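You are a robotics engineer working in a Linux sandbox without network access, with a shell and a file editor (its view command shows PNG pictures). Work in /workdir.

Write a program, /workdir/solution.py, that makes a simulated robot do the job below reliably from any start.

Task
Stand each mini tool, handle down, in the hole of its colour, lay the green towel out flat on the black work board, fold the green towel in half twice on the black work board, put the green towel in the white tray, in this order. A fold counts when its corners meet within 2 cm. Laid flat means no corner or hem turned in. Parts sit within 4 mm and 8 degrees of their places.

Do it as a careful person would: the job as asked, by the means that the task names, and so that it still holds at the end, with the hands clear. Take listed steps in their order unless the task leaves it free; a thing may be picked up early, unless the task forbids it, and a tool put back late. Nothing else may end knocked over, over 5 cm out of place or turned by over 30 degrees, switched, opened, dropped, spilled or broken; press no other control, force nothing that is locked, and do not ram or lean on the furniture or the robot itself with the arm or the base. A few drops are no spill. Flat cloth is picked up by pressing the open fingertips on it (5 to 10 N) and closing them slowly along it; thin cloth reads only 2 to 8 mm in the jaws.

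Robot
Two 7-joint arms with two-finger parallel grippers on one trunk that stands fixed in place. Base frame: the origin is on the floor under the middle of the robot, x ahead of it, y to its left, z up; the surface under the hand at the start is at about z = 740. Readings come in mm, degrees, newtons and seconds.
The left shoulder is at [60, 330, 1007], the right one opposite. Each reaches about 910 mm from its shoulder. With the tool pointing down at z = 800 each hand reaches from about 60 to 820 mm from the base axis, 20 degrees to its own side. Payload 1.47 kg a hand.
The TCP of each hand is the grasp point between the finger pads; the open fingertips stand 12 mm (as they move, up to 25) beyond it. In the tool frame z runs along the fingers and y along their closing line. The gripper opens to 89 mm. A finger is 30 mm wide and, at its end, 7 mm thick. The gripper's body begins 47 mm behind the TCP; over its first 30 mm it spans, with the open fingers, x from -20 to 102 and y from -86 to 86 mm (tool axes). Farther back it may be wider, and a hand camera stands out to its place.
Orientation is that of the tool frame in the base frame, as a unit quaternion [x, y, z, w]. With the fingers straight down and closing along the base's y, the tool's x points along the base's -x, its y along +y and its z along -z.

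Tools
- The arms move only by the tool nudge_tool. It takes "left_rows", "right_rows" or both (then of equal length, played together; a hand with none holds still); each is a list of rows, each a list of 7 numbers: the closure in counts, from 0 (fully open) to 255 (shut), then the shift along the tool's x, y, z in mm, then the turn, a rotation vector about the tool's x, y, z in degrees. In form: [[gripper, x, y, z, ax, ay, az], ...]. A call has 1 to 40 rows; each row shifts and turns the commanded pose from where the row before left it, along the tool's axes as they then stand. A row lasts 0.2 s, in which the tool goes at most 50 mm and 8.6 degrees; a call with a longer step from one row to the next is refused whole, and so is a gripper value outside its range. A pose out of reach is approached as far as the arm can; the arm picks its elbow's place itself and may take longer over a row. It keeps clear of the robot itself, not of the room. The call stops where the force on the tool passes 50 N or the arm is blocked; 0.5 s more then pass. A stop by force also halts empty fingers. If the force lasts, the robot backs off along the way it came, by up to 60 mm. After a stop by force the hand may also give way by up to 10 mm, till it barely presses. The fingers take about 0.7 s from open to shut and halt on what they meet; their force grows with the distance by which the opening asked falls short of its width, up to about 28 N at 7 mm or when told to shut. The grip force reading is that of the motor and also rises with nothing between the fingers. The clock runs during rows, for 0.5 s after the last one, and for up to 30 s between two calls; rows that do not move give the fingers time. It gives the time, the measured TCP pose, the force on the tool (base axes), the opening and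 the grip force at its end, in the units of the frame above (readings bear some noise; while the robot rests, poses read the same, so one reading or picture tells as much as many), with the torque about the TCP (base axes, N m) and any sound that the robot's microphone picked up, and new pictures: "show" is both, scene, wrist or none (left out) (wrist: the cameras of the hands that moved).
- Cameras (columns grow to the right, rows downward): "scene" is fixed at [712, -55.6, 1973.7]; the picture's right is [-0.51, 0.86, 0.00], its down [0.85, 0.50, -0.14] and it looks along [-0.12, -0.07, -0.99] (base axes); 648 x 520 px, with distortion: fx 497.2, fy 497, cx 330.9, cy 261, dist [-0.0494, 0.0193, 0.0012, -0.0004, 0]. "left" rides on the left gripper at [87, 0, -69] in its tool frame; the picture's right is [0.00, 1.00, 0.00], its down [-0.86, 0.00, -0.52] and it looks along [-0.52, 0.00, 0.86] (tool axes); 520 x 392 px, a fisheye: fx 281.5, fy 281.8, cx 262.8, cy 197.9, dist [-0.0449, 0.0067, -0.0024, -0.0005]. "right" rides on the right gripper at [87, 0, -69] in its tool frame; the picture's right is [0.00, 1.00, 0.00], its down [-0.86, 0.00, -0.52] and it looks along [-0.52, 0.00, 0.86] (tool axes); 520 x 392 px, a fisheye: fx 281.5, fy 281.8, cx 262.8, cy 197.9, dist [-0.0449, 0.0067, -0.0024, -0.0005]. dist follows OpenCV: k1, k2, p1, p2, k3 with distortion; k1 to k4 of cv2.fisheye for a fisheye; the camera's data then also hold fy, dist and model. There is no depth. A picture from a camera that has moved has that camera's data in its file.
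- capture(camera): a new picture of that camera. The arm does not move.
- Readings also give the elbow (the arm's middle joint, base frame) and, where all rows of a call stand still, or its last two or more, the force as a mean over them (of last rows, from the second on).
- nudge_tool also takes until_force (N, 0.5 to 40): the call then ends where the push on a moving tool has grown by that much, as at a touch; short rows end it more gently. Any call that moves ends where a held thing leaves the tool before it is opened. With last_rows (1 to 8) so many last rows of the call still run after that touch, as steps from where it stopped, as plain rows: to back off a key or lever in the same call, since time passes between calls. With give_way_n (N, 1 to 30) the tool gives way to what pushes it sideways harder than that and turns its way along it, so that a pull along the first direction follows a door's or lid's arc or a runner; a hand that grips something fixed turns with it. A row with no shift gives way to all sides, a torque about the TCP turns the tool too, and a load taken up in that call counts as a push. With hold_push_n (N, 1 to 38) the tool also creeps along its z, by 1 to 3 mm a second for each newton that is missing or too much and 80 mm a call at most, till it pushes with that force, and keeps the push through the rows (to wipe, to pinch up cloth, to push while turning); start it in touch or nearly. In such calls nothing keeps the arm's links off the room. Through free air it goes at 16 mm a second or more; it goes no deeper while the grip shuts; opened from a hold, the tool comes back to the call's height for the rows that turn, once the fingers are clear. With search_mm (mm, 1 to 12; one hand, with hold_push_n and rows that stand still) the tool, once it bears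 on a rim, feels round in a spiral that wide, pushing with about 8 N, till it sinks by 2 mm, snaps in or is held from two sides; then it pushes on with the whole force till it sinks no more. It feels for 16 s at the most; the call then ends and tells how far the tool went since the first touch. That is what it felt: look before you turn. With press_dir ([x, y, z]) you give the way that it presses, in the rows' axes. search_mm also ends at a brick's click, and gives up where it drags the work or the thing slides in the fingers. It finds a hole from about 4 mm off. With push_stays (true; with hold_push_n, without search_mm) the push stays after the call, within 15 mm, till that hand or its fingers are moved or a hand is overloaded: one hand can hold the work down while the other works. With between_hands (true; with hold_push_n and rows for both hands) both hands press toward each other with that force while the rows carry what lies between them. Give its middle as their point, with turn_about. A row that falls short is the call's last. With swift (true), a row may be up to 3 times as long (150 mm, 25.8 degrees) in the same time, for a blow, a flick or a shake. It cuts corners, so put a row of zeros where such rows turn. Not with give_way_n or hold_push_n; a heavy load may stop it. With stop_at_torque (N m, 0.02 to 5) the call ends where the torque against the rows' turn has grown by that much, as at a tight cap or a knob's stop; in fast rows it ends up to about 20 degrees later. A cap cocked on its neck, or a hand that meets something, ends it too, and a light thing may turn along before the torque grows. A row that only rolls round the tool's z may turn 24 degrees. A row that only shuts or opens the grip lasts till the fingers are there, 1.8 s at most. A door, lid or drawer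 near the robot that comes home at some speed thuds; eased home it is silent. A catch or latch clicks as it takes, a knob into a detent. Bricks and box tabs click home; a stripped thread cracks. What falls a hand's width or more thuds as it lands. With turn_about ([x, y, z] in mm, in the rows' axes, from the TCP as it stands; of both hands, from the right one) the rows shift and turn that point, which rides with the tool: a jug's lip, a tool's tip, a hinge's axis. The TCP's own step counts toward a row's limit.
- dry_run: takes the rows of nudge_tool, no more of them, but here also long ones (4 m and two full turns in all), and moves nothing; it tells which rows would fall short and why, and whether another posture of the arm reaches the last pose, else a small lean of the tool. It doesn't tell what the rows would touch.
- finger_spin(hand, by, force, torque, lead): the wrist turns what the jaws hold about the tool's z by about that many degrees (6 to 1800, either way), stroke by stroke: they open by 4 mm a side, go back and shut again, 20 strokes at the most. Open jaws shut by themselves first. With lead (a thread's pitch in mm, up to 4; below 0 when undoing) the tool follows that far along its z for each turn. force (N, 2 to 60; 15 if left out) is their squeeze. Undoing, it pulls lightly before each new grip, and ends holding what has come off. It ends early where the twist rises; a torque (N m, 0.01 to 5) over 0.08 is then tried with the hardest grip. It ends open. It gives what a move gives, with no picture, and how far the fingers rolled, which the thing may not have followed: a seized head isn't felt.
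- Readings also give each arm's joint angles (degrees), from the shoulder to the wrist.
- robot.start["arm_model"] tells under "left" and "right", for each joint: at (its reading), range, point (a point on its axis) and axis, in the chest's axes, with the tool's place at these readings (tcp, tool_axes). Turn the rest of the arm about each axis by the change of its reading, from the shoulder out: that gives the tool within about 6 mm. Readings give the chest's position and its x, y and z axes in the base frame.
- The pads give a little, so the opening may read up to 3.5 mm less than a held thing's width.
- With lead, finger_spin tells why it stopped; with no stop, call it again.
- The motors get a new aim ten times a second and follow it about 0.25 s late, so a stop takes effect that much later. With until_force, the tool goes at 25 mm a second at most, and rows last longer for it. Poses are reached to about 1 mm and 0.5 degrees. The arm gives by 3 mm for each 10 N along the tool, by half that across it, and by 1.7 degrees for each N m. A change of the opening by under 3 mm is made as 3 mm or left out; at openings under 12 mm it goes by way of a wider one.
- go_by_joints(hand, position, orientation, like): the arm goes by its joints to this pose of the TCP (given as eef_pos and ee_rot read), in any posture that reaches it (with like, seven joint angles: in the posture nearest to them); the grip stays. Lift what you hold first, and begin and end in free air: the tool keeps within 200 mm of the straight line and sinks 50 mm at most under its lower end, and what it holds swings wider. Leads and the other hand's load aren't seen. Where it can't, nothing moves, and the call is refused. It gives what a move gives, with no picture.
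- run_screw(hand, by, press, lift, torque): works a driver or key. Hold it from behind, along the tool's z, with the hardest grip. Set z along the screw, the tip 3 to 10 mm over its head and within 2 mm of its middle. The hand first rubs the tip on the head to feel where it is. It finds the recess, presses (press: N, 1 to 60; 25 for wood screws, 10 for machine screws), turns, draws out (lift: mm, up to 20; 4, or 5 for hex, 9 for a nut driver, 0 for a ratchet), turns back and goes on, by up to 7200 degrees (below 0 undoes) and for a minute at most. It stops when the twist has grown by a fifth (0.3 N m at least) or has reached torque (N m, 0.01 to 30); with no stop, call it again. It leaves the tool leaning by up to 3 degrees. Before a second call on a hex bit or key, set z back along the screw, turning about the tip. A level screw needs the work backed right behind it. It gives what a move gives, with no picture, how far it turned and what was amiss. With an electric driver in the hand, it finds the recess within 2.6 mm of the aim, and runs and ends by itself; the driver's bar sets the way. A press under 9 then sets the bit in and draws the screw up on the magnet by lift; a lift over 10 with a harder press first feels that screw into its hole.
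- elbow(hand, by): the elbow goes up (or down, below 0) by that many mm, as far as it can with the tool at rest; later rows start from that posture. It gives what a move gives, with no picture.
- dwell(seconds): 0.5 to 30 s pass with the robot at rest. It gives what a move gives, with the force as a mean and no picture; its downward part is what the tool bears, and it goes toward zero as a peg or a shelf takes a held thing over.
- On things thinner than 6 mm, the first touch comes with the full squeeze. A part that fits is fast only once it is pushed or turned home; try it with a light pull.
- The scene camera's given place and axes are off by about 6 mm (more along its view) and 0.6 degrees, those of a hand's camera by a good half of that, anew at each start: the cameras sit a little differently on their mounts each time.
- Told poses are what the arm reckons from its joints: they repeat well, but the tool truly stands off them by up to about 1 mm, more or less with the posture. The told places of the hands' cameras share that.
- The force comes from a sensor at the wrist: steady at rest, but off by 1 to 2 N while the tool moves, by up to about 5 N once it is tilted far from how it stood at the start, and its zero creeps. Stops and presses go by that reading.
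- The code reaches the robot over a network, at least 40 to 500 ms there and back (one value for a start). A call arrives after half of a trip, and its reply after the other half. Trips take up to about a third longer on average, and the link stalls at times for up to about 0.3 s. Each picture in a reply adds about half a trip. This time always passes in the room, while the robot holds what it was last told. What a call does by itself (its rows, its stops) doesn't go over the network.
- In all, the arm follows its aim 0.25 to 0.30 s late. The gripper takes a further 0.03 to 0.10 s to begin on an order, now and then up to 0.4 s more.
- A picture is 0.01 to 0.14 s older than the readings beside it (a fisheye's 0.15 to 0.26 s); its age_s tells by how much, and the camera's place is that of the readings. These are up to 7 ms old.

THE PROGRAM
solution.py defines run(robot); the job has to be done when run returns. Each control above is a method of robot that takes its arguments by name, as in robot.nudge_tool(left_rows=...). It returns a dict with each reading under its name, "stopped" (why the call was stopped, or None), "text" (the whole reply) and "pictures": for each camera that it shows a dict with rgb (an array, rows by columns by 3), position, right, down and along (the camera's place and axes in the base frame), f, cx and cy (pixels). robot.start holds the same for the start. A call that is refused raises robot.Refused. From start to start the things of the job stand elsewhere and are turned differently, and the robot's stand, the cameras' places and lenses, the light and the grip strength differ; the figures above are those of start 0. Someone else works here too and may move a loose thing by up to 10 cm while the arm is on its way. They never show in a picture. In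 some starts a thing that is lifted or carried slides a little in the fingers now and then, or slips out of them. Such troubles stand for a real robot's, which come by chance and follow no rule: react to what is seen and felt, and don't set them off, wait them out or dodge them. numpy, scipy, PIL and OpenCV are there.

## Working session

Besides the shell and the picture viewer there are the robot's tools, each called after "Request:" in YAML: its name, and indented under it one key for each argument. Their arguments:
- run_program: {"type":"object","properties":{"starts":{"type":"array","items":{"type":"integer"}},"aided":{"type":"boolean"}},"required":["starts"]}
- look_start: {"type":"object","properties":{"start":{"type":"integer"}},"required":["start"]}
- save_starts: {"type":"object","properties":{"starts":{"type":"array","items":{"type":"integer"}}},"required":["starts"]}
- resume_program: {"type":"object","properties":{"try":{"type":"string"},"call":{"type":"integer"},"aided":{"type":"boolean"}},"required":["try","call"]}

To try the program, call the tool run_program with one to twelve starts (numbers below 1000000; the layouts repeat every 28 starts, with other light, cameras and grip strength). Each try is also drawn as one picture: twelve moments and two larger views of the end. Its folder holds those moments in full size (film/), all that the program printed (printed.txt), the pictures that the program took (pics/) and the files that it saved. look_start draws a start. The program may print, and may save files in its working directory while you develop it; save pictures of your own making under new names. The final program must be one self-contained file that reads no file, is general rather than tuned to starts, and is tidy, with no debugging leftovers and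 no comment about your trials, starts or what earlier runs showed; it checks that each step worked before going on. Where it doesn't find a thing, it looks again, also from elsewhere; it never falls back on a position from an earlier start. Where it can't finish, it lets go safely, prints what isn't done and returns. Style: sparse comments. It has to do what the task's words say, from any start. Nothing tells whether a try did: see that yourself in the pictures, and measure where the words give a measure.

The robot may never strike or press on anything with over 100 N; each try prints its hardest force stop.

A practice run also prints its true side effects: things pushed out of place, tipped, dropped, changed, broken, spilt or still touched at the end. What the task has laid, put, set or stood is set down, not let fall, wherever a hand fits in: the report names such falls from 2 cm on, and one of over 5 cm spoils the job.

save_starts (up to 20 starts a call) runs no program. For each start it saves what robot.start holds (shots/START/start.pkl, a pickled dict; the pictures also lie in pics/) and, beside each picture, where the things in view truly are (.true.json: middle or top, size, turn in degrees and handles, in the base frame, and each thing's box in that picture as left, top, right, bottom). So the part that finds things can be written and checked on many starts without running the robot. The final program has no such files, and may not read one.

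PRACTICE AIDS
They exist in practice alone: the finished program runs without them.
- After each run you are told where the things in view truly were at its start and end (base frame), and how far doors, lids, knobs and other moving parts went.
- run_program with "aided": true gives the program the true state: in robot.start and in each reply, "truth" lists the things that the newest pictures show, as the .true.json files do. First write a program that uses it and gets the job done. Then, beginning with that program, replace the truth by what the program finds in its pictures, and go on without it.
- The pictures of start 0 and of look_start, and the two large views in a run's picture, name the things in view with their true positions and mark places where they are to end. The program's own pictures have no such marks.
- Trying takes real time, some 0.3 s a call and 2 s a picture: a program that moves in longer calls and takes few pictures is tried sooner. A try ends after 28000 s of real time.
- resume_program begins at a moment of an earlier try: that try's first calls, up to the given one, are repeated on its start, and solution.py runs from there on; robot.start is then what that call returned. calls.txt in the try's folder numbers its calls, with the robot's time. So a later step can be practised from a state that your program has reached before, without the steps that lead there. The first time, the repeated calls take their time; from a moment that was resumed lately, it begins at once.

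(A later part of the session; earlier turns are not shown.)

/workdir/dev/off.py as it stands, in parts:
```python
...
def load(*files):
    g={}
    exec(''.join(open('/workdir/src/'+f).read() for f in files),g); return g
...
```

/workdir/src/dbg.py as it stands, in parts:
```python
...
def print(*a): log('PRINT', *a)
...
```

```bash
cd /workdir; cat src/tools.py; cat src/see_tools.py; cat src/dbg_tools.py; cat src/mk.sh src/b.sh src/rep.sh src/mkx.py; cat src/x15.py; cat src/S.json
```

```text
GRIP_AT = 62  # from the handle's end
TOOL_OPENING = 30


def park(bot, h):
    side = 1 if h == "left" else -1
    p, R = bot.pose(h)
    if p[2] < 940:
        bot.go({h: [(at_height(p, 950), R)]})
    bot.fly(h, (np.array([400.0, 380 * side, 1020]), frame(-Y * side)), width=FULL_OPEN)


class Tools:
    """Stands the tools in the block with the left hand."""

    def __init__(self, bot):
        self.bot, self.block, self.colours = bot, None, None
        self.lying, self.standing, self.drift = {}, set(), np.zeros(3)

    def view(self, target, height, side=-Y, hand="left"):
        return self.bot.fly(hand, self.bot.viewpoint(hand, target, height, side), width=FULL_OPEN)

    def survey(self):
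        """Finds the block and its colours, and sets both hand cameras right by its rings."""
        bot = self.bot
        for x, y in ((600, 100), (600, 280), (600, -100), (480, 100), (720, 100)):
            block = find_block(self.view(np.array([x, y, BOARD]), 380), [x, y], 330)
            if block:
                break
        else:
            raise Trouble("the tool block is not in sight")
        views, centre = [], block.centre
        cam = self.view(centre + Y * 45, 270)
        block = find_block(cam, centre, 260)
        if not block or len(block.rings) < 8:
            raise Trouble("not all holes are in sight")
        self.colours = np.array([block.rings[k][1] for k in range(8)])
        overview = cam

        def add(hand, cam):
            seen = find_block(cam, block.centre, 260, self.colours)
            if seen and norm(seen.centre - block.centre) > 18:
                raise Trouble("the block has been moved")
            if seen:
                views.append((hand, cam, seen))

        add("left", cam)
        add("left", self.view(block.centre, 230, X))
        add("left", bot.fly("left", (block.centre + [-30, 150, 130], frame(Z, [0.2, -1, -0.25]))))
        park(bot, "left")
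        for side in (Y, X):
            add("right", self.view(block.centre - Y * 40, 260, side, "right"))
        park(bot, "right")
        bot.mount_error.update(calibrate(views)[0])
        self.block = calibrate(views)[1]
        overview = overview.corrected(bot.mount_error["left"])
        self.lying = {k: find_handle(overview, self.colours, k, self.block.centre + Y * 100, 280) for k in range(8)}

    def track_block(self, cam):
        """Follows the block if it has been moved; False if the picture doesn't show it."""
        seen = find_block(cam, self.block.centre, 260, self.colours)
        if seen and max(norm(ring - self.block.holes[k]) for k, (ring, _) in seen.rings.items()) > 4:
            self.block, self.drift = seen, np.zeros(3)
        return seen is not None

    def search(self, k):
        for dx, dy, side in ((0, 110, -Y), (-120, 200, -Y), (0, -90, -Y), (130, 150, X), (-180, 0, X), (0, 0, Y)):
            target = at_height(self.block.centre + [dx, dy, 0], BOARD)
            cam = self.view(target, 340, side)
            self.track_block(cam)
            found = find_handle(cam, self.colours, k, target, 340)
            if found:
                return found
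        raise Trouble("a tool is not in sight")

    def grasp_pose(self, middle, axis):
        """Fingertips down beside the handle, leaning about it as little as the reach allows."""
        spot = middle + axis * (GRIP_AT - HANDLE_LENGTH / 2)
        outward = np.sign(np.cross(axis, -Z) @ (spot - self.bot.arms["left"].shoulder))
        for lean in range(0, 26, 2):
            R = turn(axis, lean * outward) @ frame(axis, axis * -0.05 - Z)
            lowest = (TOOL_OPENING / 2 + 5) * math.sin(math.radians(lean)) + 0.8
            p = spot - R[:, 2] * (finger_reach(TOOL_OPENING) + (HANDLE_RADIUS - lowest) / R[2, 2])
            if self.bot.posture("left", (p + Z * 80, R)) is not None:
                return p, R
        raise Trouble("a tool is out of reach")

    def hover(self, pose):
        """Brings the hand over a lying tool, clear of those that stand, and looks."""
        bot, (p, R) = self.bot, pose
        goal = (p + Z * 80 - flat(R[:, 0]) * 22, R)
        trace, miss = bot.arms["left"].follow(bot.joints("left"), [goal])
        beside = [self.side() @ (point - self.block.centre) > 62 for point in
                  (goal[0], goal[0] + R @ CAMERA, bot.pose("left")[0])]
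        if miss > 1 or abs(trace[-1] - bot.posture("left", goal)).max() > 50 or not all(beside):
            here, S = bot.pose("left")
            if here[2] < 940:
                bot.go({"left": [(at_height(here, 950), S)]})
            high = at_height(goal[0], CRUISE)
            while bot.posture("left", (high, R)) is None and high[0] > 300:
                high = high - X * 25
            bot.fly("left", (high, R))
            bot.move({"left": [(at_height(goal[0], 900), R)]})
        bot.move({"left": [goal]}, width={"left": TOOL_OPENING}, look=True)
        return bot.pictures["left"]

    def side(self):
        """Across the block, toward the left arm's side."""
        across = self.block.R[:, 1]
        return across * np.sign(across @ (self.bot.arms["left"].shoulder - self.block.centre + Y * 600))

    def pick(self, k):
        """Grips tool `k`; returns its handle's end and its axis in the hand's frame, and the grasp pose."""
        bot = self.bot
        for _ in range(4):
            expected = self.lying[k] or self.search(k)
            cam = self.hover(self.grasp_pose(*expected))
            self.lying[k] = found = find_handle(cam, self.colours, k, expected[0], 150)
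            if found and norm(found[0] - expected[0]) < 15 and abs(found[1] @ expected[1]) > 0.96:
                break
        else:
            raise Trouble("a tool can't be made out")
        middle, axis = found[0], found[1] * np.sign(found[1] @ expected[1])
        p, R = self.grasp_pose(middle, axis)
        bot.move({"left": [(p + Z * 50, R), (p + Z * 20, R)]}, step=30)
        down = R.T @ -Z
        rows = [bot.row(TOOL_OPENING, down * step) for step in (5, 5, 4, 2, *[1.2] * 7, -0.7)]
        bot.play({"left": rows + [bot.row(14), bot.row(0), bot.row(0)]}, until_force=2.5, last_rows=4)
        bot.asked["left"] = 0
        q, S = bot.pose("left")
        if not 12 < bot.width("left") < 17 or abs(q[2] - p[2]) > 6:
            self.let_go()
            raise Trouble("the grasp missed")
        grip = Z * (middle[2] - q[2]) / S[2, 2]
        along = unit(S.T @ axis * [1, 0, 1])
        return grip - along * ((q + S @ grip - middle) @ axis + HANDLE_LENGTH / 2), along, (q, S)

    def let_go(self):
        self.bot.shift({"left": Z}, 2, width=TOOL_OPENING, rest=2)
        self.bot.shift({"left": Z * 70}, 3)

    def upright(self, k, end, along, height, back=0):
        """The pose that holds the tool upright, its end `height` over its hole."""
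        toward = turn(Z, 10) @ -self.side()
        R = frame(Z, toward) @ np.array([along, Y, np.cross(along, Y)])
        return self.block.holes[k] + self.drift + Z * height + self.side() * back - R @ end, R

    def stand(self, k):
        bot = self.bot
        end, along, (p, R) = self.pick(k)
        self.lying[k] = None
        sight = self.upright(k, end, along, 40, 110)
        bot.move({"left": [(p + Z * 25, R), (at_height(p, sight[0][2]), blend((p, R), sight, 2)[0][1]), sight]},
                 step=35, look=True)
        self.track_block(bot.pictures["left"])
        bot.move({"left": [self.upright(k, end, along, 35, 10), self.upright(k, end, along, 12)]}, step=30)

        def tip():
            q, S = bot.pose("left")
            return q + S @ end

        bot.shift({"left": -Z * (12 + HOLE_DEPTH + 6)}, 20, until_force=4)
        if BLOCK_TOP - tip()[2] < HOLE_DEPTH - 6:
            bot.play({"left": [bot.row(0)] * 3}, hold_push_n=6, search_mm=8,
                     press_dir=[float(c) for c in bot.pose("left")[1].T @ -Z])
            if BLOCK_TOP - tip()[2] < HOLE_DEPTH / 2:
                bot.move({"left": [self.upright(k, end, along, 40), sight, (p + Z * 60, R), (p + Z * 12, R)]}, step=30)
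                bot.shift({"left": -Z * 13}, 7, until_force=3)
                self.let_go()
                raise Trouble("a tool didn't go into its hole")
            self.drift = flat(tip() - self.block.holes[k]) * 0.7
        bot.shift({"left": Z}, 2, width=26, rest=2)
        q, S = bot.pose("left")
        away = -flat(S[:, 2])
        bot.move({"left": [(q + away * 45 + Z * 3, S), (q + away * 105 + Z * 45, S)]}, step=28, look=True)
        if not self.stands(bot.pictures["left"], k):
            raise Trouble("a tool isn't in its hole")
        self.standing.add(k)

    def stands(self, cam, k):
        points = self.block.holes[k] + Z * np.arange(12.0, 44, 2)[:, None, None] + np.arange(-2.0, 3)[:, None] * cam.R[:, 0]
        colour = np.median(cam.sample(points).reshape(-1, 3), axis=0)
        gaps = [float(tint_gap(colour, c, 0.7)) for c in self.colours]
        return gaps[k] < min(0.08, min(gaps) + 0.02)

    def run(self):
        attempt(self.survey, 3)
        for k in sorted(range(8), key=lambda k: (round(self.side() @ self.block.R @ HOLES[k]), -self.block.holes[k][0])):
            attempt(lambda: self.stand(k), 4)
        park(self.bot, "left")


def attempt(step, times):
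    for left in reversed(range(times)):
        try:
            return step()
        except Trouble as trouble:
            if not left:
                raise
            print("Trying again:", trouble)


BOARD = 749.0
BLOCK_TOP, BLOCK_HALF = BOARD + 40, np.array([134.0, 38.0])
HOLES = np.array([[-112 + 32 * k, 16 if k % 2 else -16, 0] for k in range(8)], float)
HOLE_DEPTH, RING_RADIUS = 32, 14.5
HANDLE_LENGTH, HANDLE_RADIUS = 80, 7


def tint(rgb):
    rgb = np.asarray(rgb, np.float32) + 2
    return rgb / rgb.sum(-1, keepdims=True)


def tint_gap(rgb, colour, pale):
    """Distance in tint to `colour`, which sheen may bleach and shade may deepen."""
    seen, wanted = tint(rgb) - 1 / 3, tint(colour) - 1 / 3
    strength = np.clip(seen @ wanted / (wanted @ wanted + 1e-9), pale, 1.6)
    return np.linalg.norm(seen - strength[..., None] * wanted, axis=-1)


def peaks(score, size, count):
    rows, cols = np.nonzero(score == cv2.dilate(score, np.ones((size, size), np.uint8)))
    order = np.argsort(-score[rows, cols])[:count]
    return np.column_stack([cols, rows])[order]


def trace_ring(cam, centre):
    """The ring's exact centre, the share of its rim that is seen, and its colour."""
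    angles, radii = np.arange(36) * math.pi / 18, np.arange(11, 18.1, 0.25)
    out = np.column_stack([np.cos(angles), np.sin(angles), 0 * angles])
    for _ in range(3):
        rays = cam.sample(centre + out[:, None] * radii[:, None]).astype(np.float32)
        edge = np.linalg.norm(np.gradient(cv2.GaussianBlur(rays, (7, 1), 0), axis=1), axis=-1)
        miss = radii[edge.argmax(1)] - RING_RADIUS
        shift = np.zeros(3)
        for tolerance in (3, 1.5, 1):
            good = (abs(miss - out @ shift) < tolerance) & (edge.max(1) > 1)
            shift = np.linalg.solve(out[good].T @ out[good] + 0.2 * np.eye(3), out[good].T @ miss[good])
        centre = centre + shift
    return centre, good.mean(), np.median(rays[good, 3], axis=0) if good.any() else np.zeros(3)


def find_rings(cam, around, half):
    grid = Grid(at_height(around, BLOCK_TOP), half, half, 1.5)
    image = np.sqrt(cam.sample(grid.points).astype(np.float32))
    gx, gy = cv2.Sobel(image, -1, 1, 0), cv2.Sobel(image, -1, 0, 1)
    xx, yy, xy = (gx * gx).sum(-1), (gy * gy).sum(-1), (gx * gy).sum(-1)
    y, x = np.mgrid[-12:13, -12:13] * grid.step
    r, angle = np.hypot(x, y), np.arctan2(y, x)
    rims = np.exp(-(r - RING_RADIUS) ** 2 / 2) + np.exp(-(r - 8.5) ** 2 / 2)
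    score = (cv2.filter2D((xx - yy) / (xx + yy + 20), -1, rims * np.cos(2 * angle))
             + cv2.filter2D(2 * xy / (xx + yy + 20), -1, rims * np.sin(2 * angle)))
    rings = [trace_ring(cam, grid.point(cell)) for cell in peaks(score, 13, 16)]
    return [(centre, colour) for centre, share, colour in rings if share > 0.6]


def fit_pose(model, seen):
    a, b = model - model.mean(0), seen - seen.mean(0)
    R = turn(Z, math.degrees(math.atan2(np.cross(a, b)[:, 2].sum(), (a * b).sum())))
    return seen.mean(0) - R @ model.mean(0), R


class Block:
    def __init__(self, centre, R, rings):
        self.centre, self.R, self.rings = centre, R, rings
        self.holes = centre + HOLES @ R.T

    def clearance(self, point):
        return float((abs((point - self.centre) @ self.R)[:2] - BLOCK_HALF).max())


def find_block(cam, around, half, colours=None):
    """The block that fits most rings; with `colours`, only rings of the hole's colour count."""
    rings = find_rings(cam, around, half)
    if len(rings) < 3:
        return None
    centres = np.array([centre for centre, _ in rings])
    fits = np.ones((8, len(rings)), bool)
    if colours is not None:
        gaps = np.array([tint_gap([colour for _, colour in rings], c, 0.4) for c in colours])
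        fits = gaps < gaps.min(0) + 0.03
    best = {}
    for i, j in itertools.combinations(range(len(rings)), 2):
        apart = norm(centres[i] - centres[j])
        for k, m in itertools.permutations(range(8), 2):
            if fits[k, i] and fits[m, j] and abs(norm(HOLES[k] - HOLES[m]) - apart) < 2 + apart / 30:
                centre, R = fit_pose(HOLES[[k, m]], centres[[i, j]])
                if colours is not None or R[0, 0] > 0:
                    near = np.linalg.norm((centre + HOLES @ R.T)[:, None] - centres, axis=-1) < 5
                    best = max(best, dict(zip(*np.nonzero(near & fits))), key=len)
    if len(best) < (7 if colours is None else 3):
        return None
    return Block(*fit_pose(HOLES[list(best)], centres[list(best.values())]), {k: rings[i] for k, i in best.items()})


def calibrate(views):
    """Mount errors that make all (hand, camera, block) views agree, and the block they then show."""
    marks = [(HANDS.index(h), cam, HOLES[list(block.rings)], cam.project([c for c, _ in block.rings.values()]))
             for h, cam, block in views]
    spread = np.tile([3, 3, 3, 0.4, 0.4, 0.4], 2)

    def misses(x):
        centre, R = x[12:15], turn(Z, x[15])
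        seen = [cam.corrected(x[6 * k:6 * k + 6]).on_level(pixels, centre[2]) - centre - holes @ R.T
                for k, cam, holes, pixels in marks]
        return np.r_[np.concatenate(seen)[:, :2].ravel(), x[:12] / spread, centre[2] - BLOCK_TOP]

    first = views[0][2]
    x = least_squares(misses, np.r_[np.zeros(12), first.centre, heading(first.R[:, 0])], loss="soft_l1").x
    return dict(zip(HANDS, (x[:6], x[6:12]))), Block(at_height(x[12:14], BLOCK_TOP), turn(Z, x[15]), first.rings)


def handle_likeness(image, colours, k):
    gaps = np.array([tint_gap(image, c, 0.95) for c in colours])
    light = image.astype(np.float32).max(-1)
    least = 0.5 if np.ptp(tint(colours[k])) < 0.1 else 0.25
    bright = np.clip((light / colours[k].max() - least) / 0.1 + 0.5, 0, 1)
    return (bright * np.clip(2 - gaps[k] / 0.04, 0, 1) * (gaps[k] < gaps.min(0) + 0.01)).astype(np.float32)


def find_handle(cam, colours, k, around, half, z=BOARD + HANDLE_RADIUS):
    """Middle of the lying handle of colour `k` and its direction toward the tool's head, or None."""
    grid = Grid(at_height(around, z), half, half, 2)
    like, seen = handle_likeness(cam.sample(grid.points), colours, k), cam.sees(grid.points)
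    like, unknown = like * seen, np.maximum(like, ~seen)
    y, x = np.mgrid[-25:26, -25:26] * grid.step
    best = (0, None, None)
    for angle in np.radians(np.arange(0, 180, 7.5)):
        along, across = abs(y * math.cos(angle) + x * math.sin(angle)), abs(x * math.cos(angle) - y * math.sin(angle))
        bar, beside = (along < 40) & (across < 5.5), (along < 40) & (abs(across - 13) < 3)
        beyond = (abs(along - 47) < 3) & (across < 5.5)
        scores = (cv2.filter2D(like, -1, bar / bar.sum() - 0.4 * beyond / beyond.sum())
                  - cv2.filter2D(unknown, -1, 1.5 * beside / beside.sum()))
        _, score, _, cell = cv2.minMaxLoc(scores)
        if score > best[0]:
            best = (score, grid.point(cell), grid.u * math.cos(angle) + grid.v * math.sin(angle))
    score, middle, axis = best
    if score < 0.45:
        return None
    for _ in range(3):
        patch = Grid(middle, 70, 11, 1, axis)
        like = handle_likeness(cam.sample(patch.points), colours, k)
        full = np.clip(like.sum(1) / 12, 1e-3, 1)
        first = int(np.convolve(full, np.ones(HANDLE_LENGTH + 6), "valid").argmax())
        rows = np.arange(first, first + HANDLE_LENGTH + 6)
        sides = (like[rows] @ np.arange(23)) / (like[rows].sum(1) + 1e-6)
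        centre = np.average(rows, weights=full[rows])
        slope, offset = np.polyfit(rows - centre, sides, 1, w=full[rows])
        middle, axis = patch.point([offset, centre]), unit(patch.u + slope * patch.v)
    if full[rows].sum() < 0.75 * HANDLE_LENGTH:
        return None
    points = Grid(middle, 66, 19, 1, axis).points
    image = np.sqrt(cam.sample(points).astype(np.float32))
    left, right = image[:, :3].mean(1, keepdims=True), image[:, -3:].mean(1, keepdims=True)
    neck = (np.minimum(abs(image - left).sum(-1), abs(image - right).sum(-1)) * cam.sees(points))[:, 13:-13].max(1)
    return middle, axis if np.median(neck[-21:]) > np.median(neck[:21]) else -axis

NAMES = ['mini ' + n for n in 'dibber spade tamper trowel pick rake lifter brush'.split()]
def tt(k):
    t = TRUTH.get(NAMES[k]); return (np.array(t['centre']), t['tilt'], t['yaw']) if t else None
wrap(Tools, 'survey', lambda s, r: log('survey t', s.bot.state['t'], s.block.centre, '%.2f' % heading(s.block.R[:, 0]), 'true', TRUTH.get('tool block', {}).get('centre'), TRUTH.get('tool block', {}).get('yaw'), 'err', s.bot.mount_error['left'], s.bot.mount_error['right'], 'missing', [k for k in range(8) if not s.lying[k]]))
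def _pk(s, r, k): s.held = r; log(' pick', k, 'end', r[0], 'w', s.bot.width('left'), 'q', s.bot.joints('left').round(), 'true', tt(k))
wrap(Tools, 'pick', _pk)
def _tb(s, r, cam):
    b = find_block(cam, s.block.centre, 260, s.colours); msg = ''
    if TRUTH and getattr(s, 'held', None) and s.bot.width('left') < 20:
        p, R = s.bot.pose('left'); t = min((TRUTH[n] for n in NAMES if n in TRUTH), key=lambda t: norm(t['centre'] - p))
        msg = 'inhand err %s tilt %s' % (np.array(t['centre']) - (p + R @ (s.held[0] + s.held[1] * t['size'][2] / 2)), t['tilt'])
    log('   track', None if b is None else ((b.centre - s.block.centre)[:2], len(b.rings)), msg)
wrap(Tools, 'track_block', _tb)
wrap(Tools, 'stand', lambda s, r, k: log('   stood', k, 'drift', s.drift[:2], 't', s.bot.state['t'], tt(k), 'real', int(time.time() - T0)))
cd /workdir/src; python3 mkx.py v.json core.py dbg.py see_tools.py tools.py dbg_tools.py see_towel.py towel.py dbg_towel.py x5.py
#!/bin/bash
# b.sh xfile start 'json'
cd /workdir/src; echo "{\"$2\": $3}" > v.json; python3 mkx.py v.json core.py dbg.py see_tools.py tools.py see_towel.py towel.py dbg_towel.py xt.py $1 >/dev/null
#!/bin/bash
cd /workdir; date; for d in runs/$1_start*; do echo "== ${d#runs/}"; grep -hE "${2:-^\{|GAP|stopped|Error|Trouble|raised|protr|Refused}" $d/log.txt | sed -E "s/p\[[^]]*\] F\[[^]]*\] //g; s/'//g; s/hem \[.*protrusion/protr/; s/ +/ /g; s/ real [0-9]+//" | tr '\n' ';' ; echo; done
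import sys,json
V={int(k):v for k,v in json.load(open(sys.argv[1])).items()}
S=json.load(open('/workdir/src/S.json'))
for k in V: V[k]['s']=S[str(k%28)]
src=''.join(open('/workdir/src/'+f).read() for f in sys.argv[2:])
src+=f'''
VARIANTS={V}
_run=run
def run(robot):
    try: _run(robot)
    except Exception:
        import traceback; log(traceback.format_exc()[-700:]); print('CRASH')
'''
open('/workdir/solution.py','w').write(src); compile(src,'s','exec'); print('built',list(V))

def run(robot):
    V = VARIANTS[START]; bot = Robot(robot); T = Towel(bot, None)
    for h in HANDS: bot.asked[h] = 0
    t = tc(); far = t[3][0] + 2; R = frame(-Y)
    ys = {h: bot.pose(h)[0][1] + V.get('dy', 10) for h in HANDS}
    log(V); ptc(bot, 'begin')
    for back, up in V['path']:
        if V.get('track'): far = tc()[3][0] + 2
        bot.move({h: [tip_pose(np.array([far - back, ys[h], BOARD + up]), R)] for h in HANDS}, step=V.get('step', 14), look=True)
        ptc(bot, '%s %s' % (back, up))
    bot.shift({h: X * V.get('adv', 22) for h in HANDS}, 4, width=V.get('rel', 40), rest=2)
    bot.shift({h: Z * 70 - X * 8 for h in HANDS}, 6, rest=3, show="wrist")
    log(gaps())
{"0": 0, "1": 0, "2": 0, "3": -50, "4": 0, "5": 100, "6": 0, "7": 0, "8": 0, "9": 0, "10": 0, "11": 0, "12": -100, "13": 0, "14": -100, "15": -50, "16": -100, "17": 0, "18": 0, "19": -50, "20": 0, "21": 0, "22": 0, "23": 0, "24": 50, "25": 50, "26": -100, "27": 50, "28": 0, "29": 0, "30": 0, "31": -50, "32": 0, "33": 100, "34": 0, "35": 0, "36": 0, "37": 0, "38": 0, "39": 0}
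```

View /workdir/start0/pics/000_scene.png

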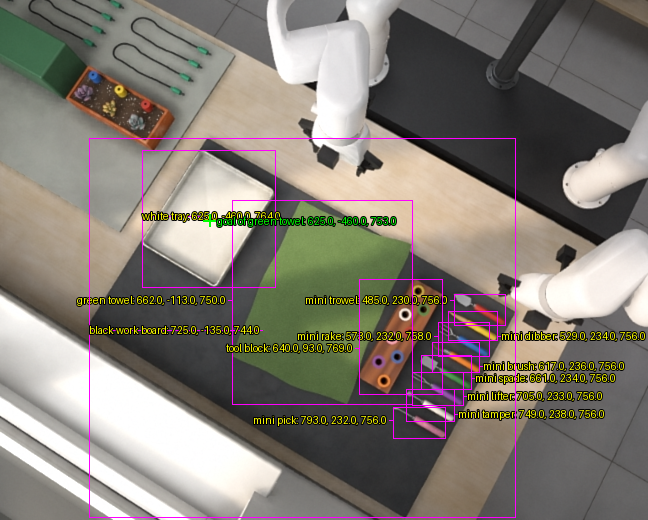

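```bash
cd /workdir; cat dev/off.py; cat dev/tab2.py | head -40; python3 - <<'E'
import json,glob,numpy as np
for s in range(28):
    f=glob.glob(f'shots/{s}/pics/*scene.true.json')[0]
    t=json.load(open(f))
    t=t if isinstance(t,list) else t.get('things',t)
    d={x['name']:x for x in t}
    tw=d['green towel']; b=d['tool block']; tr=d['white tray']
    print(s,'towel',np.round(tw['centre']).astype(int).tolist(),round(tw.get('yaw',0)),np.round(tw['own_corners']).astype(int).tolist(),'blk',np.round(b['centre']).astype(int).tolist(),round(b['yaw']),'tray',np.round(tr['centre'][:2]).astype(int).tolist(),round(tr['yaw']))
E
```

```text
import sys,json,glob,pickle,time,os
import numpy as np, cv2
np.set_printoptions(precision=1,suppress=True,linewidth=170)
def load(*files):
    g={}
    exec(''.join(open('/workdir/src/'+f).read() for f in files),g); return g
def pic(path):
    path=path.replace('.png','')
    j=json.load(open(path+'.json')); j['rgb']=cv2.imread(path+'.png')[...,::-1].copy(); return j
S=json.load(open('/workdir/src/S.json'))
import sys,glob,re,ast,numpy as np
np.set_printoptions(precision=0,suppress=True,linewidth=200)
for d in sorted(sum([glob.glob(f'runs/{a}_*') for a in sys.argv[1:]],[])):
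    L=open(d+'/log.txt').read().split('\n')
    C=lambda l: np.array(ast.literal_eval(l.split('true ')[1]),float)
    P=lambda l: [np.array(x.split(),float) for x in re.findall(r'p\[([^\]]*)\]',l)]
    try:
        i=[k for k,l in enumerate(L) if l.startswith('once')][0]
        c0=C(L[i]); pin=P([l for l in L[i:] if 'pinched' in l][0]); up=C([l for l in L[i:] if l.startswith(' up')][0])
        w=re.findall(r'w(\S+)',[l for l in L[i:] if 'raised' in l][0])
        laid=C([l for l in L[i:] if l.startswith(' laid')][0]); end=C([l for l in L[i:] if l.startswith('twice')][0])
    except Exception as e: continue
    m=lambda c:np.array([(c[0,1]+c[1,1])/2,(c[3,1]+c[2,1])/2])
    g=lambda c:np.array([c[1,1]-c[0,1],c[2,1]-c[3,1]]); gx=lambda c:np.array([c[1,0]-c[0,0],c[2,0]-c[3,0]])
    print(d[5:],'hand-mid',pin[0][1]-m(c0),'right',round(pin[1][1]-m(c0).mean()),'x',round(pin[0][0]-c0[:2,0].mean()),'w',w,'| up 2*(mid-hand)',2*(m(up)-pin[0][1]),'laid',g(laid),'end',g(end),'skew',gx(end))
0 towel [662, -113, 750] 0 [[427, 11, 748], [468, -287, 752], [887, -232, 750], [846, 65, 750]] blk [640, 93, 769] 0 tray [625, -460] -90
1 towel [725, -178, 750] 0 [[512, -18, 750], [506, -318, 752], [929, -331, 750], [934, -31, 750]] blk [640, 93, 769] 0 tray [625, -460] -90
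2 towel [699, -161, 750] 0 [[466, -32, 750], [502, -329, 752], [922, -284, 750], [886, 14, 750]] blk [640, 93, 769] 0 tray [625, -460] -90Traceback (most recent call last):
  File "<stdin>", line 7, in <module>
KeyError: 'white tray'
```

```bash
cd /workdir; sh src/rep.sh 034 '^\{|GAP|stopped|Error|Trouble|raised l|Refused|TEXT|SLIDE' | cut -c1-700
```

```text
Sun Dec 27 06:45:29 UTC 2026
== 034_start112
{b1: -3, over3: 14, f3: 30, in3: 58, over: 10, s: 0}; SLIDE [ 15.9 -26.4] turn -8 to [ 672.4 -139.4]; raised l w2.4 g28 | r w2.4 g28;GAP1 fold1 [4, -6] [5, -7]; raised l w2.4 g28 | r w3.1 g7;GAP2 MAX 24 rel [[8, 5, 2], [23, 7, 0], [1, 5, 7]] [164.6 158.4] [215.7 201.4]; raised l w40.1 g0 | r w4.4 g27;GAP3 MAX 25 rel [[-1, 8, 1], [3, 25, 0], [2, 2, 9]] [203.3 207.7] [160.9 151.6] t 244.5;
== 034_start113
{b1: -1, over3: 14, f3: 37, in3: 40, over: 10, s: 0}; SLIDE [-56. 33.8] turn 2 to [ 662.4 -140.2]; raised l w2.5 g25 | r w2.5 g28;GAP1 fold1 [5, -2] [-9, -3]; raised l w2.5 g28 | r w2.9 g28;GAP2 MAX 34 rel [[2, 4, 1], [25, -7, 0], [-7, 6, 3]] [173.1 137.2] [213.9 197.9]; raised l w39.5 g0 | r w12.7 g27;GAP3 MAX 134 rel [[-9, 77, -5], [-4, 66, -5], [-74, -40, 6]] [176. 248.8] [151.3 123.9] t 221.7;
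== 034_start114
{b1: 0, over3: 14, f3: 30, in3: 40, over: 13, s: 0}; SLIDE [-32. 16.6] turn -7 to [ 662.8 -141. ]; raised l w2.3 g18 | r w2.3 g23;GAP1 fold1 [8, -2] [3, -2]; raised l w2.6 g23 | r w2.6 g23;GAP2 MAX 12 rel [[3, 8, 1], [7, 9, 3], [-3, 2, 5]] [153.8 140.3] [210.1 202.2]; raised l w39.9 g0 | r w5.0 g5;GAP3 MAX 30 rel [[-11, 21, 1], [-15, 26, 6], [-13, 13, 12]] [194.2 209.3] [149.7 149.2] t 267.1;
== 034_start115
{b1: 2, over3: 14, f3: 37, in3: 58, over: 13, s: -50}; SLIDE [25. -7.8] turn -13 to [ 671. -190.4]; SLIDE [9.7 8.7] turn -5 to [ 671. -190.4]; SLIDE [-40. 3.7] turn -1 to [ 632.3 -190.4]; raised l w2.3 g28 | r w2.3 g24;GAP1 fold1 [10, -4] [5, -4]; raised l w2.3 g28 | r w2.9 g27;GAP2 MAX 16 rel [[4, 10, 1], [6, 3, 3], [-4, -4, 5]] [153.1 149.1] [215.4 215.2]; raised l w40.0 g0 | r w4.3 g17;GAP3 MAX 13 rel [[-12, 4, 0], [-6, 8, 4], [-3, -4, 5]] [206.3 208.1] [152.2 147.1] t 294.7;
== 034_start116
{b1: -3, over3: 18, f3: 37, in3: 58, over: 10, s: 0}; SLIDE [ 46.7 -20.7] turn -4 to [ 673.4 -140.5]; raised l w2.8 g7 | r w2.4 g21;GAP1 fold1 [7, -5] [3, -5]; raised l w2.4 g28 | r w2.8 g28;GAP2 MAX 28 rel [[5, 7, 1], [28, 5, 0], [10, 1, 7]] [163.8 158.2] [216.4 205.2]; raised l w40.4 g0 | r w15.6 g25;GAP3 MAX 166 rel [[-139, 63, 0], [-142, 86, 0], [-139, 65, 4]] [202.7 211.3] [115.8 164.5] t 265.2;
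== 034_start117
{b1: -1, over3: 18, f3: 32, in3: 58, over: 10, s: 100}; SLIDE [ 34.6 -29.8] turn -3 to [671.9 -39.9]; raised l w2.6 g27 | r w2.6 g28;GAP1 fold1 [9, -4] [5, -4]; raised l w2.6 g28 | r w2.9 g27;GAP2 MAX 15 rel [[5, 10, 1], [0, 11, 3], [-10, 8, 5]] [154.9 150.1] [216.2 210.1]; raised l w40.0 g0 | r w4.5 g27;GAP3 MAX 15 rel [[-5, 4, 2], [-15, 2, 2], [-11, -10, 5]] [208.1 213.2] [143.1 147.9] t 247.9;
== 034_start118
{b1: 0, over3: 18, f3: 37, in3: 40, over: 13, s: 0}; raise Trouble("not all holes are in sight");<run_path>.Trouble: not all holes are in sight;AttributeError: NoneType object has no attribute centre;
== 034_start122
{b1: 2, over3: 18, f3: 32, in3: 40, over: 13, s: 0}; SLIDE [ 15.6 -22.1] turn -2 to [ 671.7 -140.1]; raised l w2.4 g28 | r w2.4 g27;GAP1 fold1 [9, -4] [6, -3]; raised l w2.4 g28 | r w2.7 g28;GAP2 MAX 26 rel [[5, 9, 1], [23, 8, 0], [0, -3, 7]] [153.8 158.5] [213.3 200.6]; raised l w40.5 g0 | r w4.4 g28;GAP3 MAX 26 rel [[-3, 6, 2], [-4, 26, 0], [-3, 4, 5]] [199. 208.] [160.1 157. ] t 239.9;
== 034_start124
{b1: -3, over3: 22, f3: 37, in3: 40, over: 10, s: -100}; SLIDE [-120. 8.2] turn 8 to [ 600. -240.4]; raised l w2.4 g23 | r w2.4 g23;GAP1 fold1 [13, -4] [3, -4]; raised l w2.7 g23 | r w3.2 g3;GAP2 MAX 74 rel [[4, 13, 1], [7, 15, 2], [-67, 11, 11]] [147.9 157.1] [212. 186.]; raised l w40.0 g0 | r w4.9 g23;GAP3 MAX 73 rel [[-18, 1, 0], [-15, 8, 8], [-8, -65, 12]] [188.4 210.1] [144.8 151.2] t 247.7;
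== 034_start125
{b1: -1, over3: 22, f3: 44, in3: 58, over: 10, s: 0}; SLIDE [23.3 18.2] turn -7 to [ 671.4 -140. ]; raised l w2.4 g28 | r w2.4 g27;GAP1 fold1 [9, -10] [12, -10]; raised l w2.4 g28 | r w2.9 g11;GAP2 MAX 21 rel [[13, 9, 1], [8, 10, 4], [-6, 1, 5]] [159. 148.1] [215.1 204.9]; raised l w40.0 g0 | r w4.0 g28;GAP3 MAX 27 rel [[-2, 16, 0], [-13, 6, 2], [-12, -9, 4]] [205. 210.1] [144. 147.] t 257.0;
== 034_start127
{b1: 0, over3: 22, f3: 44, in3: 40, over: 13, s: -50}; SLIDE [-64. -0.5] turn 2 to [ 635.4 -190.3]; raised l w2.6 g28 | r w2.6 g25;GAP1 fold1 [9, -4] [7, -3]; raise Refused(got["refused"]);Refused: it found no way there; nothing moved;
== 034_start128
{b1: 2, over3: 22, f3: 37, in3: 58, over: 13, s: -100}; SLIDE [ 14.5 -24.3] turn -4 to [ 673.7 -240.5]; SLIDE [-80. -1.8] turn 0 to [ 593.7 -240.5]; raised l w2.4 g28 | r w2.4 g28;GAP1 fold1 [9, -4] [4, -3]; raised l w2.4 g28 | r w2.9 g28;GAP2 MAX 11 rel [[3, 9, 1], [10, 6, 2], [2, 2, 5]] [153.7 136.6] [212.8 201.3]; TEXT t 234.1 right hand out of reach, approached as far as the arm can: row 2 (row 2: the arm cant take that pose from this posture; short by 2.0 mm and 4.0 degrees); raised l w40.1 g0 | r w11.3 g28;GAP3 MAX 20 rel [[-8, 10, 1], [-20, 4, 0], [-17, -6, 3]] [204. 210.9] [137. 146.1] t 257.9;
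```

```bash
cd /workdir; python3 - <<'E'
import json,glob,numpy as np
for s in range(28):
    d={}
    for f in glob.glob(f'shots/{s}/pics/*.true.json'):
        t=json.load(open(f))
        t=t if isinstance(t,list) else t.get('things',t)
        d.update({x['name']:x for x in t if 'centre' in x})
    tw=d['green towel']; b=d.get('tool block'); tr=d.get('white tray')
    c=np.array(tw['own_corners'])
    print(s,np.round(c[:,:2]).astype(int).tolist(),'blk',b and (np.round(b['centre'][:2]).astype(int).tolist(),round(b['yaw'])),'tray',tr and np.round(tr['centre'][:2]).astype(int).tolist())
E
```

```text
0 [[427, 11], [468, -287], [887, -232], [846, 65]] blk ([640, 93], 0) tray [625, -460]
1 [[512, -18], [506, -318], [929, -331], [934, -31]] blk ([640, 93], 0) tray [625, -460]
2 [[466, -32], [502, -329], [922, -284], [886, 14]] blk ([640, 93], 0) tray [625, -460]
3 [[407, -82], [476, -373], [888, -279], [818, 13]] blk ([640, 43], 0) tray None
4 [[402, 14], [425, -285], [846, -256], [822, 44]] blk ([640, 93], 0) tray [625, -460]
5 [[419, 132], [433, -167], [855, -150], [839, 150]] blk None tray None
6 [[460, -11], [447, -311], [869, -333], [882, -33]] blk None tray [625, -460]
7 [[386, -10], [464, -299], [873, -189], [792, 96]] blk ([644, 109], 8) tray None
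8 [[480, 63], [452, -236], [872, -279], [899, 20]] blk ([641, 94], 0) tray [625, -460]
9 [[418, -43], [513, -328], [915, -195], [816, 88]] blk ([640, 95], 1) tray [625, -460]
10 [[440, 25], [454, -275], [876, -260], [863, 40]] blk ([640, 93], 0) tray [625, -460]
11 [[477, -7], [453, -306], [874, -345], [898, -46]] blk None tray None
12 [[531, -73], [492, -370], [911, -429], [949, -132]] blk ([640, -7], 0) tray [625, -560]
13 [[422, -30], [456, -328], [876, -284], [842, 14]] blk ([640, 93], 0) tray [625, -460]
14 [[398, -120], [470, -411], [880, -309], [804, -22]] blk ([638, -10], -2) tray [625, -560]
15 [[494, -31], [486, -331], [908, -348], [917, -47]] blk ([640, 43], 0) tray None
16 [[437, -80], [459, -380], [881, -354], [859, -54]] blk ([640, -7], 0) tray None
17 [[417, 43], [414, -256], [835, -265], [838, 36]] blk ([640, 93], 0) tray [625, -460]
18 [[490, 29], [484, -271], [906, -284], [913, 16]] blk ([640, 93], 0) tray [625, -460]
19 [[429, -55], [424, -355], [846, -367], [851, -67]] blk ([640, 43], 0) tray None
20 [[425, -15], [444, -315], [866, -292], [846, 7]] blk ([640, 93], 0) tray None
21 [[387, -34], [432, -330], [850, -270], [804, 27]] blk None tray None
22 [[405, -55], [494, -341], [898, -217], [807, 69]] blk None tray [625, -460]
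23 [[443, 46], [405, -252], [822, -312], [862, -14]] blk None tray None
24 [[360, -33], [455, -308], [856, -182], [759, 101]] blk ([640, 143], 0) tray None
25 [[399, 70], [399, -230], [821, -235], [821, 65]] blk ([640, 143], 0) tray None
26 [[454, -46], [434, -346], [855, -378], [875, -79]] blk None tray None
27 [[397, 32], [468, -258], [878, -158], [804, 131]] blk ([640, 146], 1) tray [625, -410]
```

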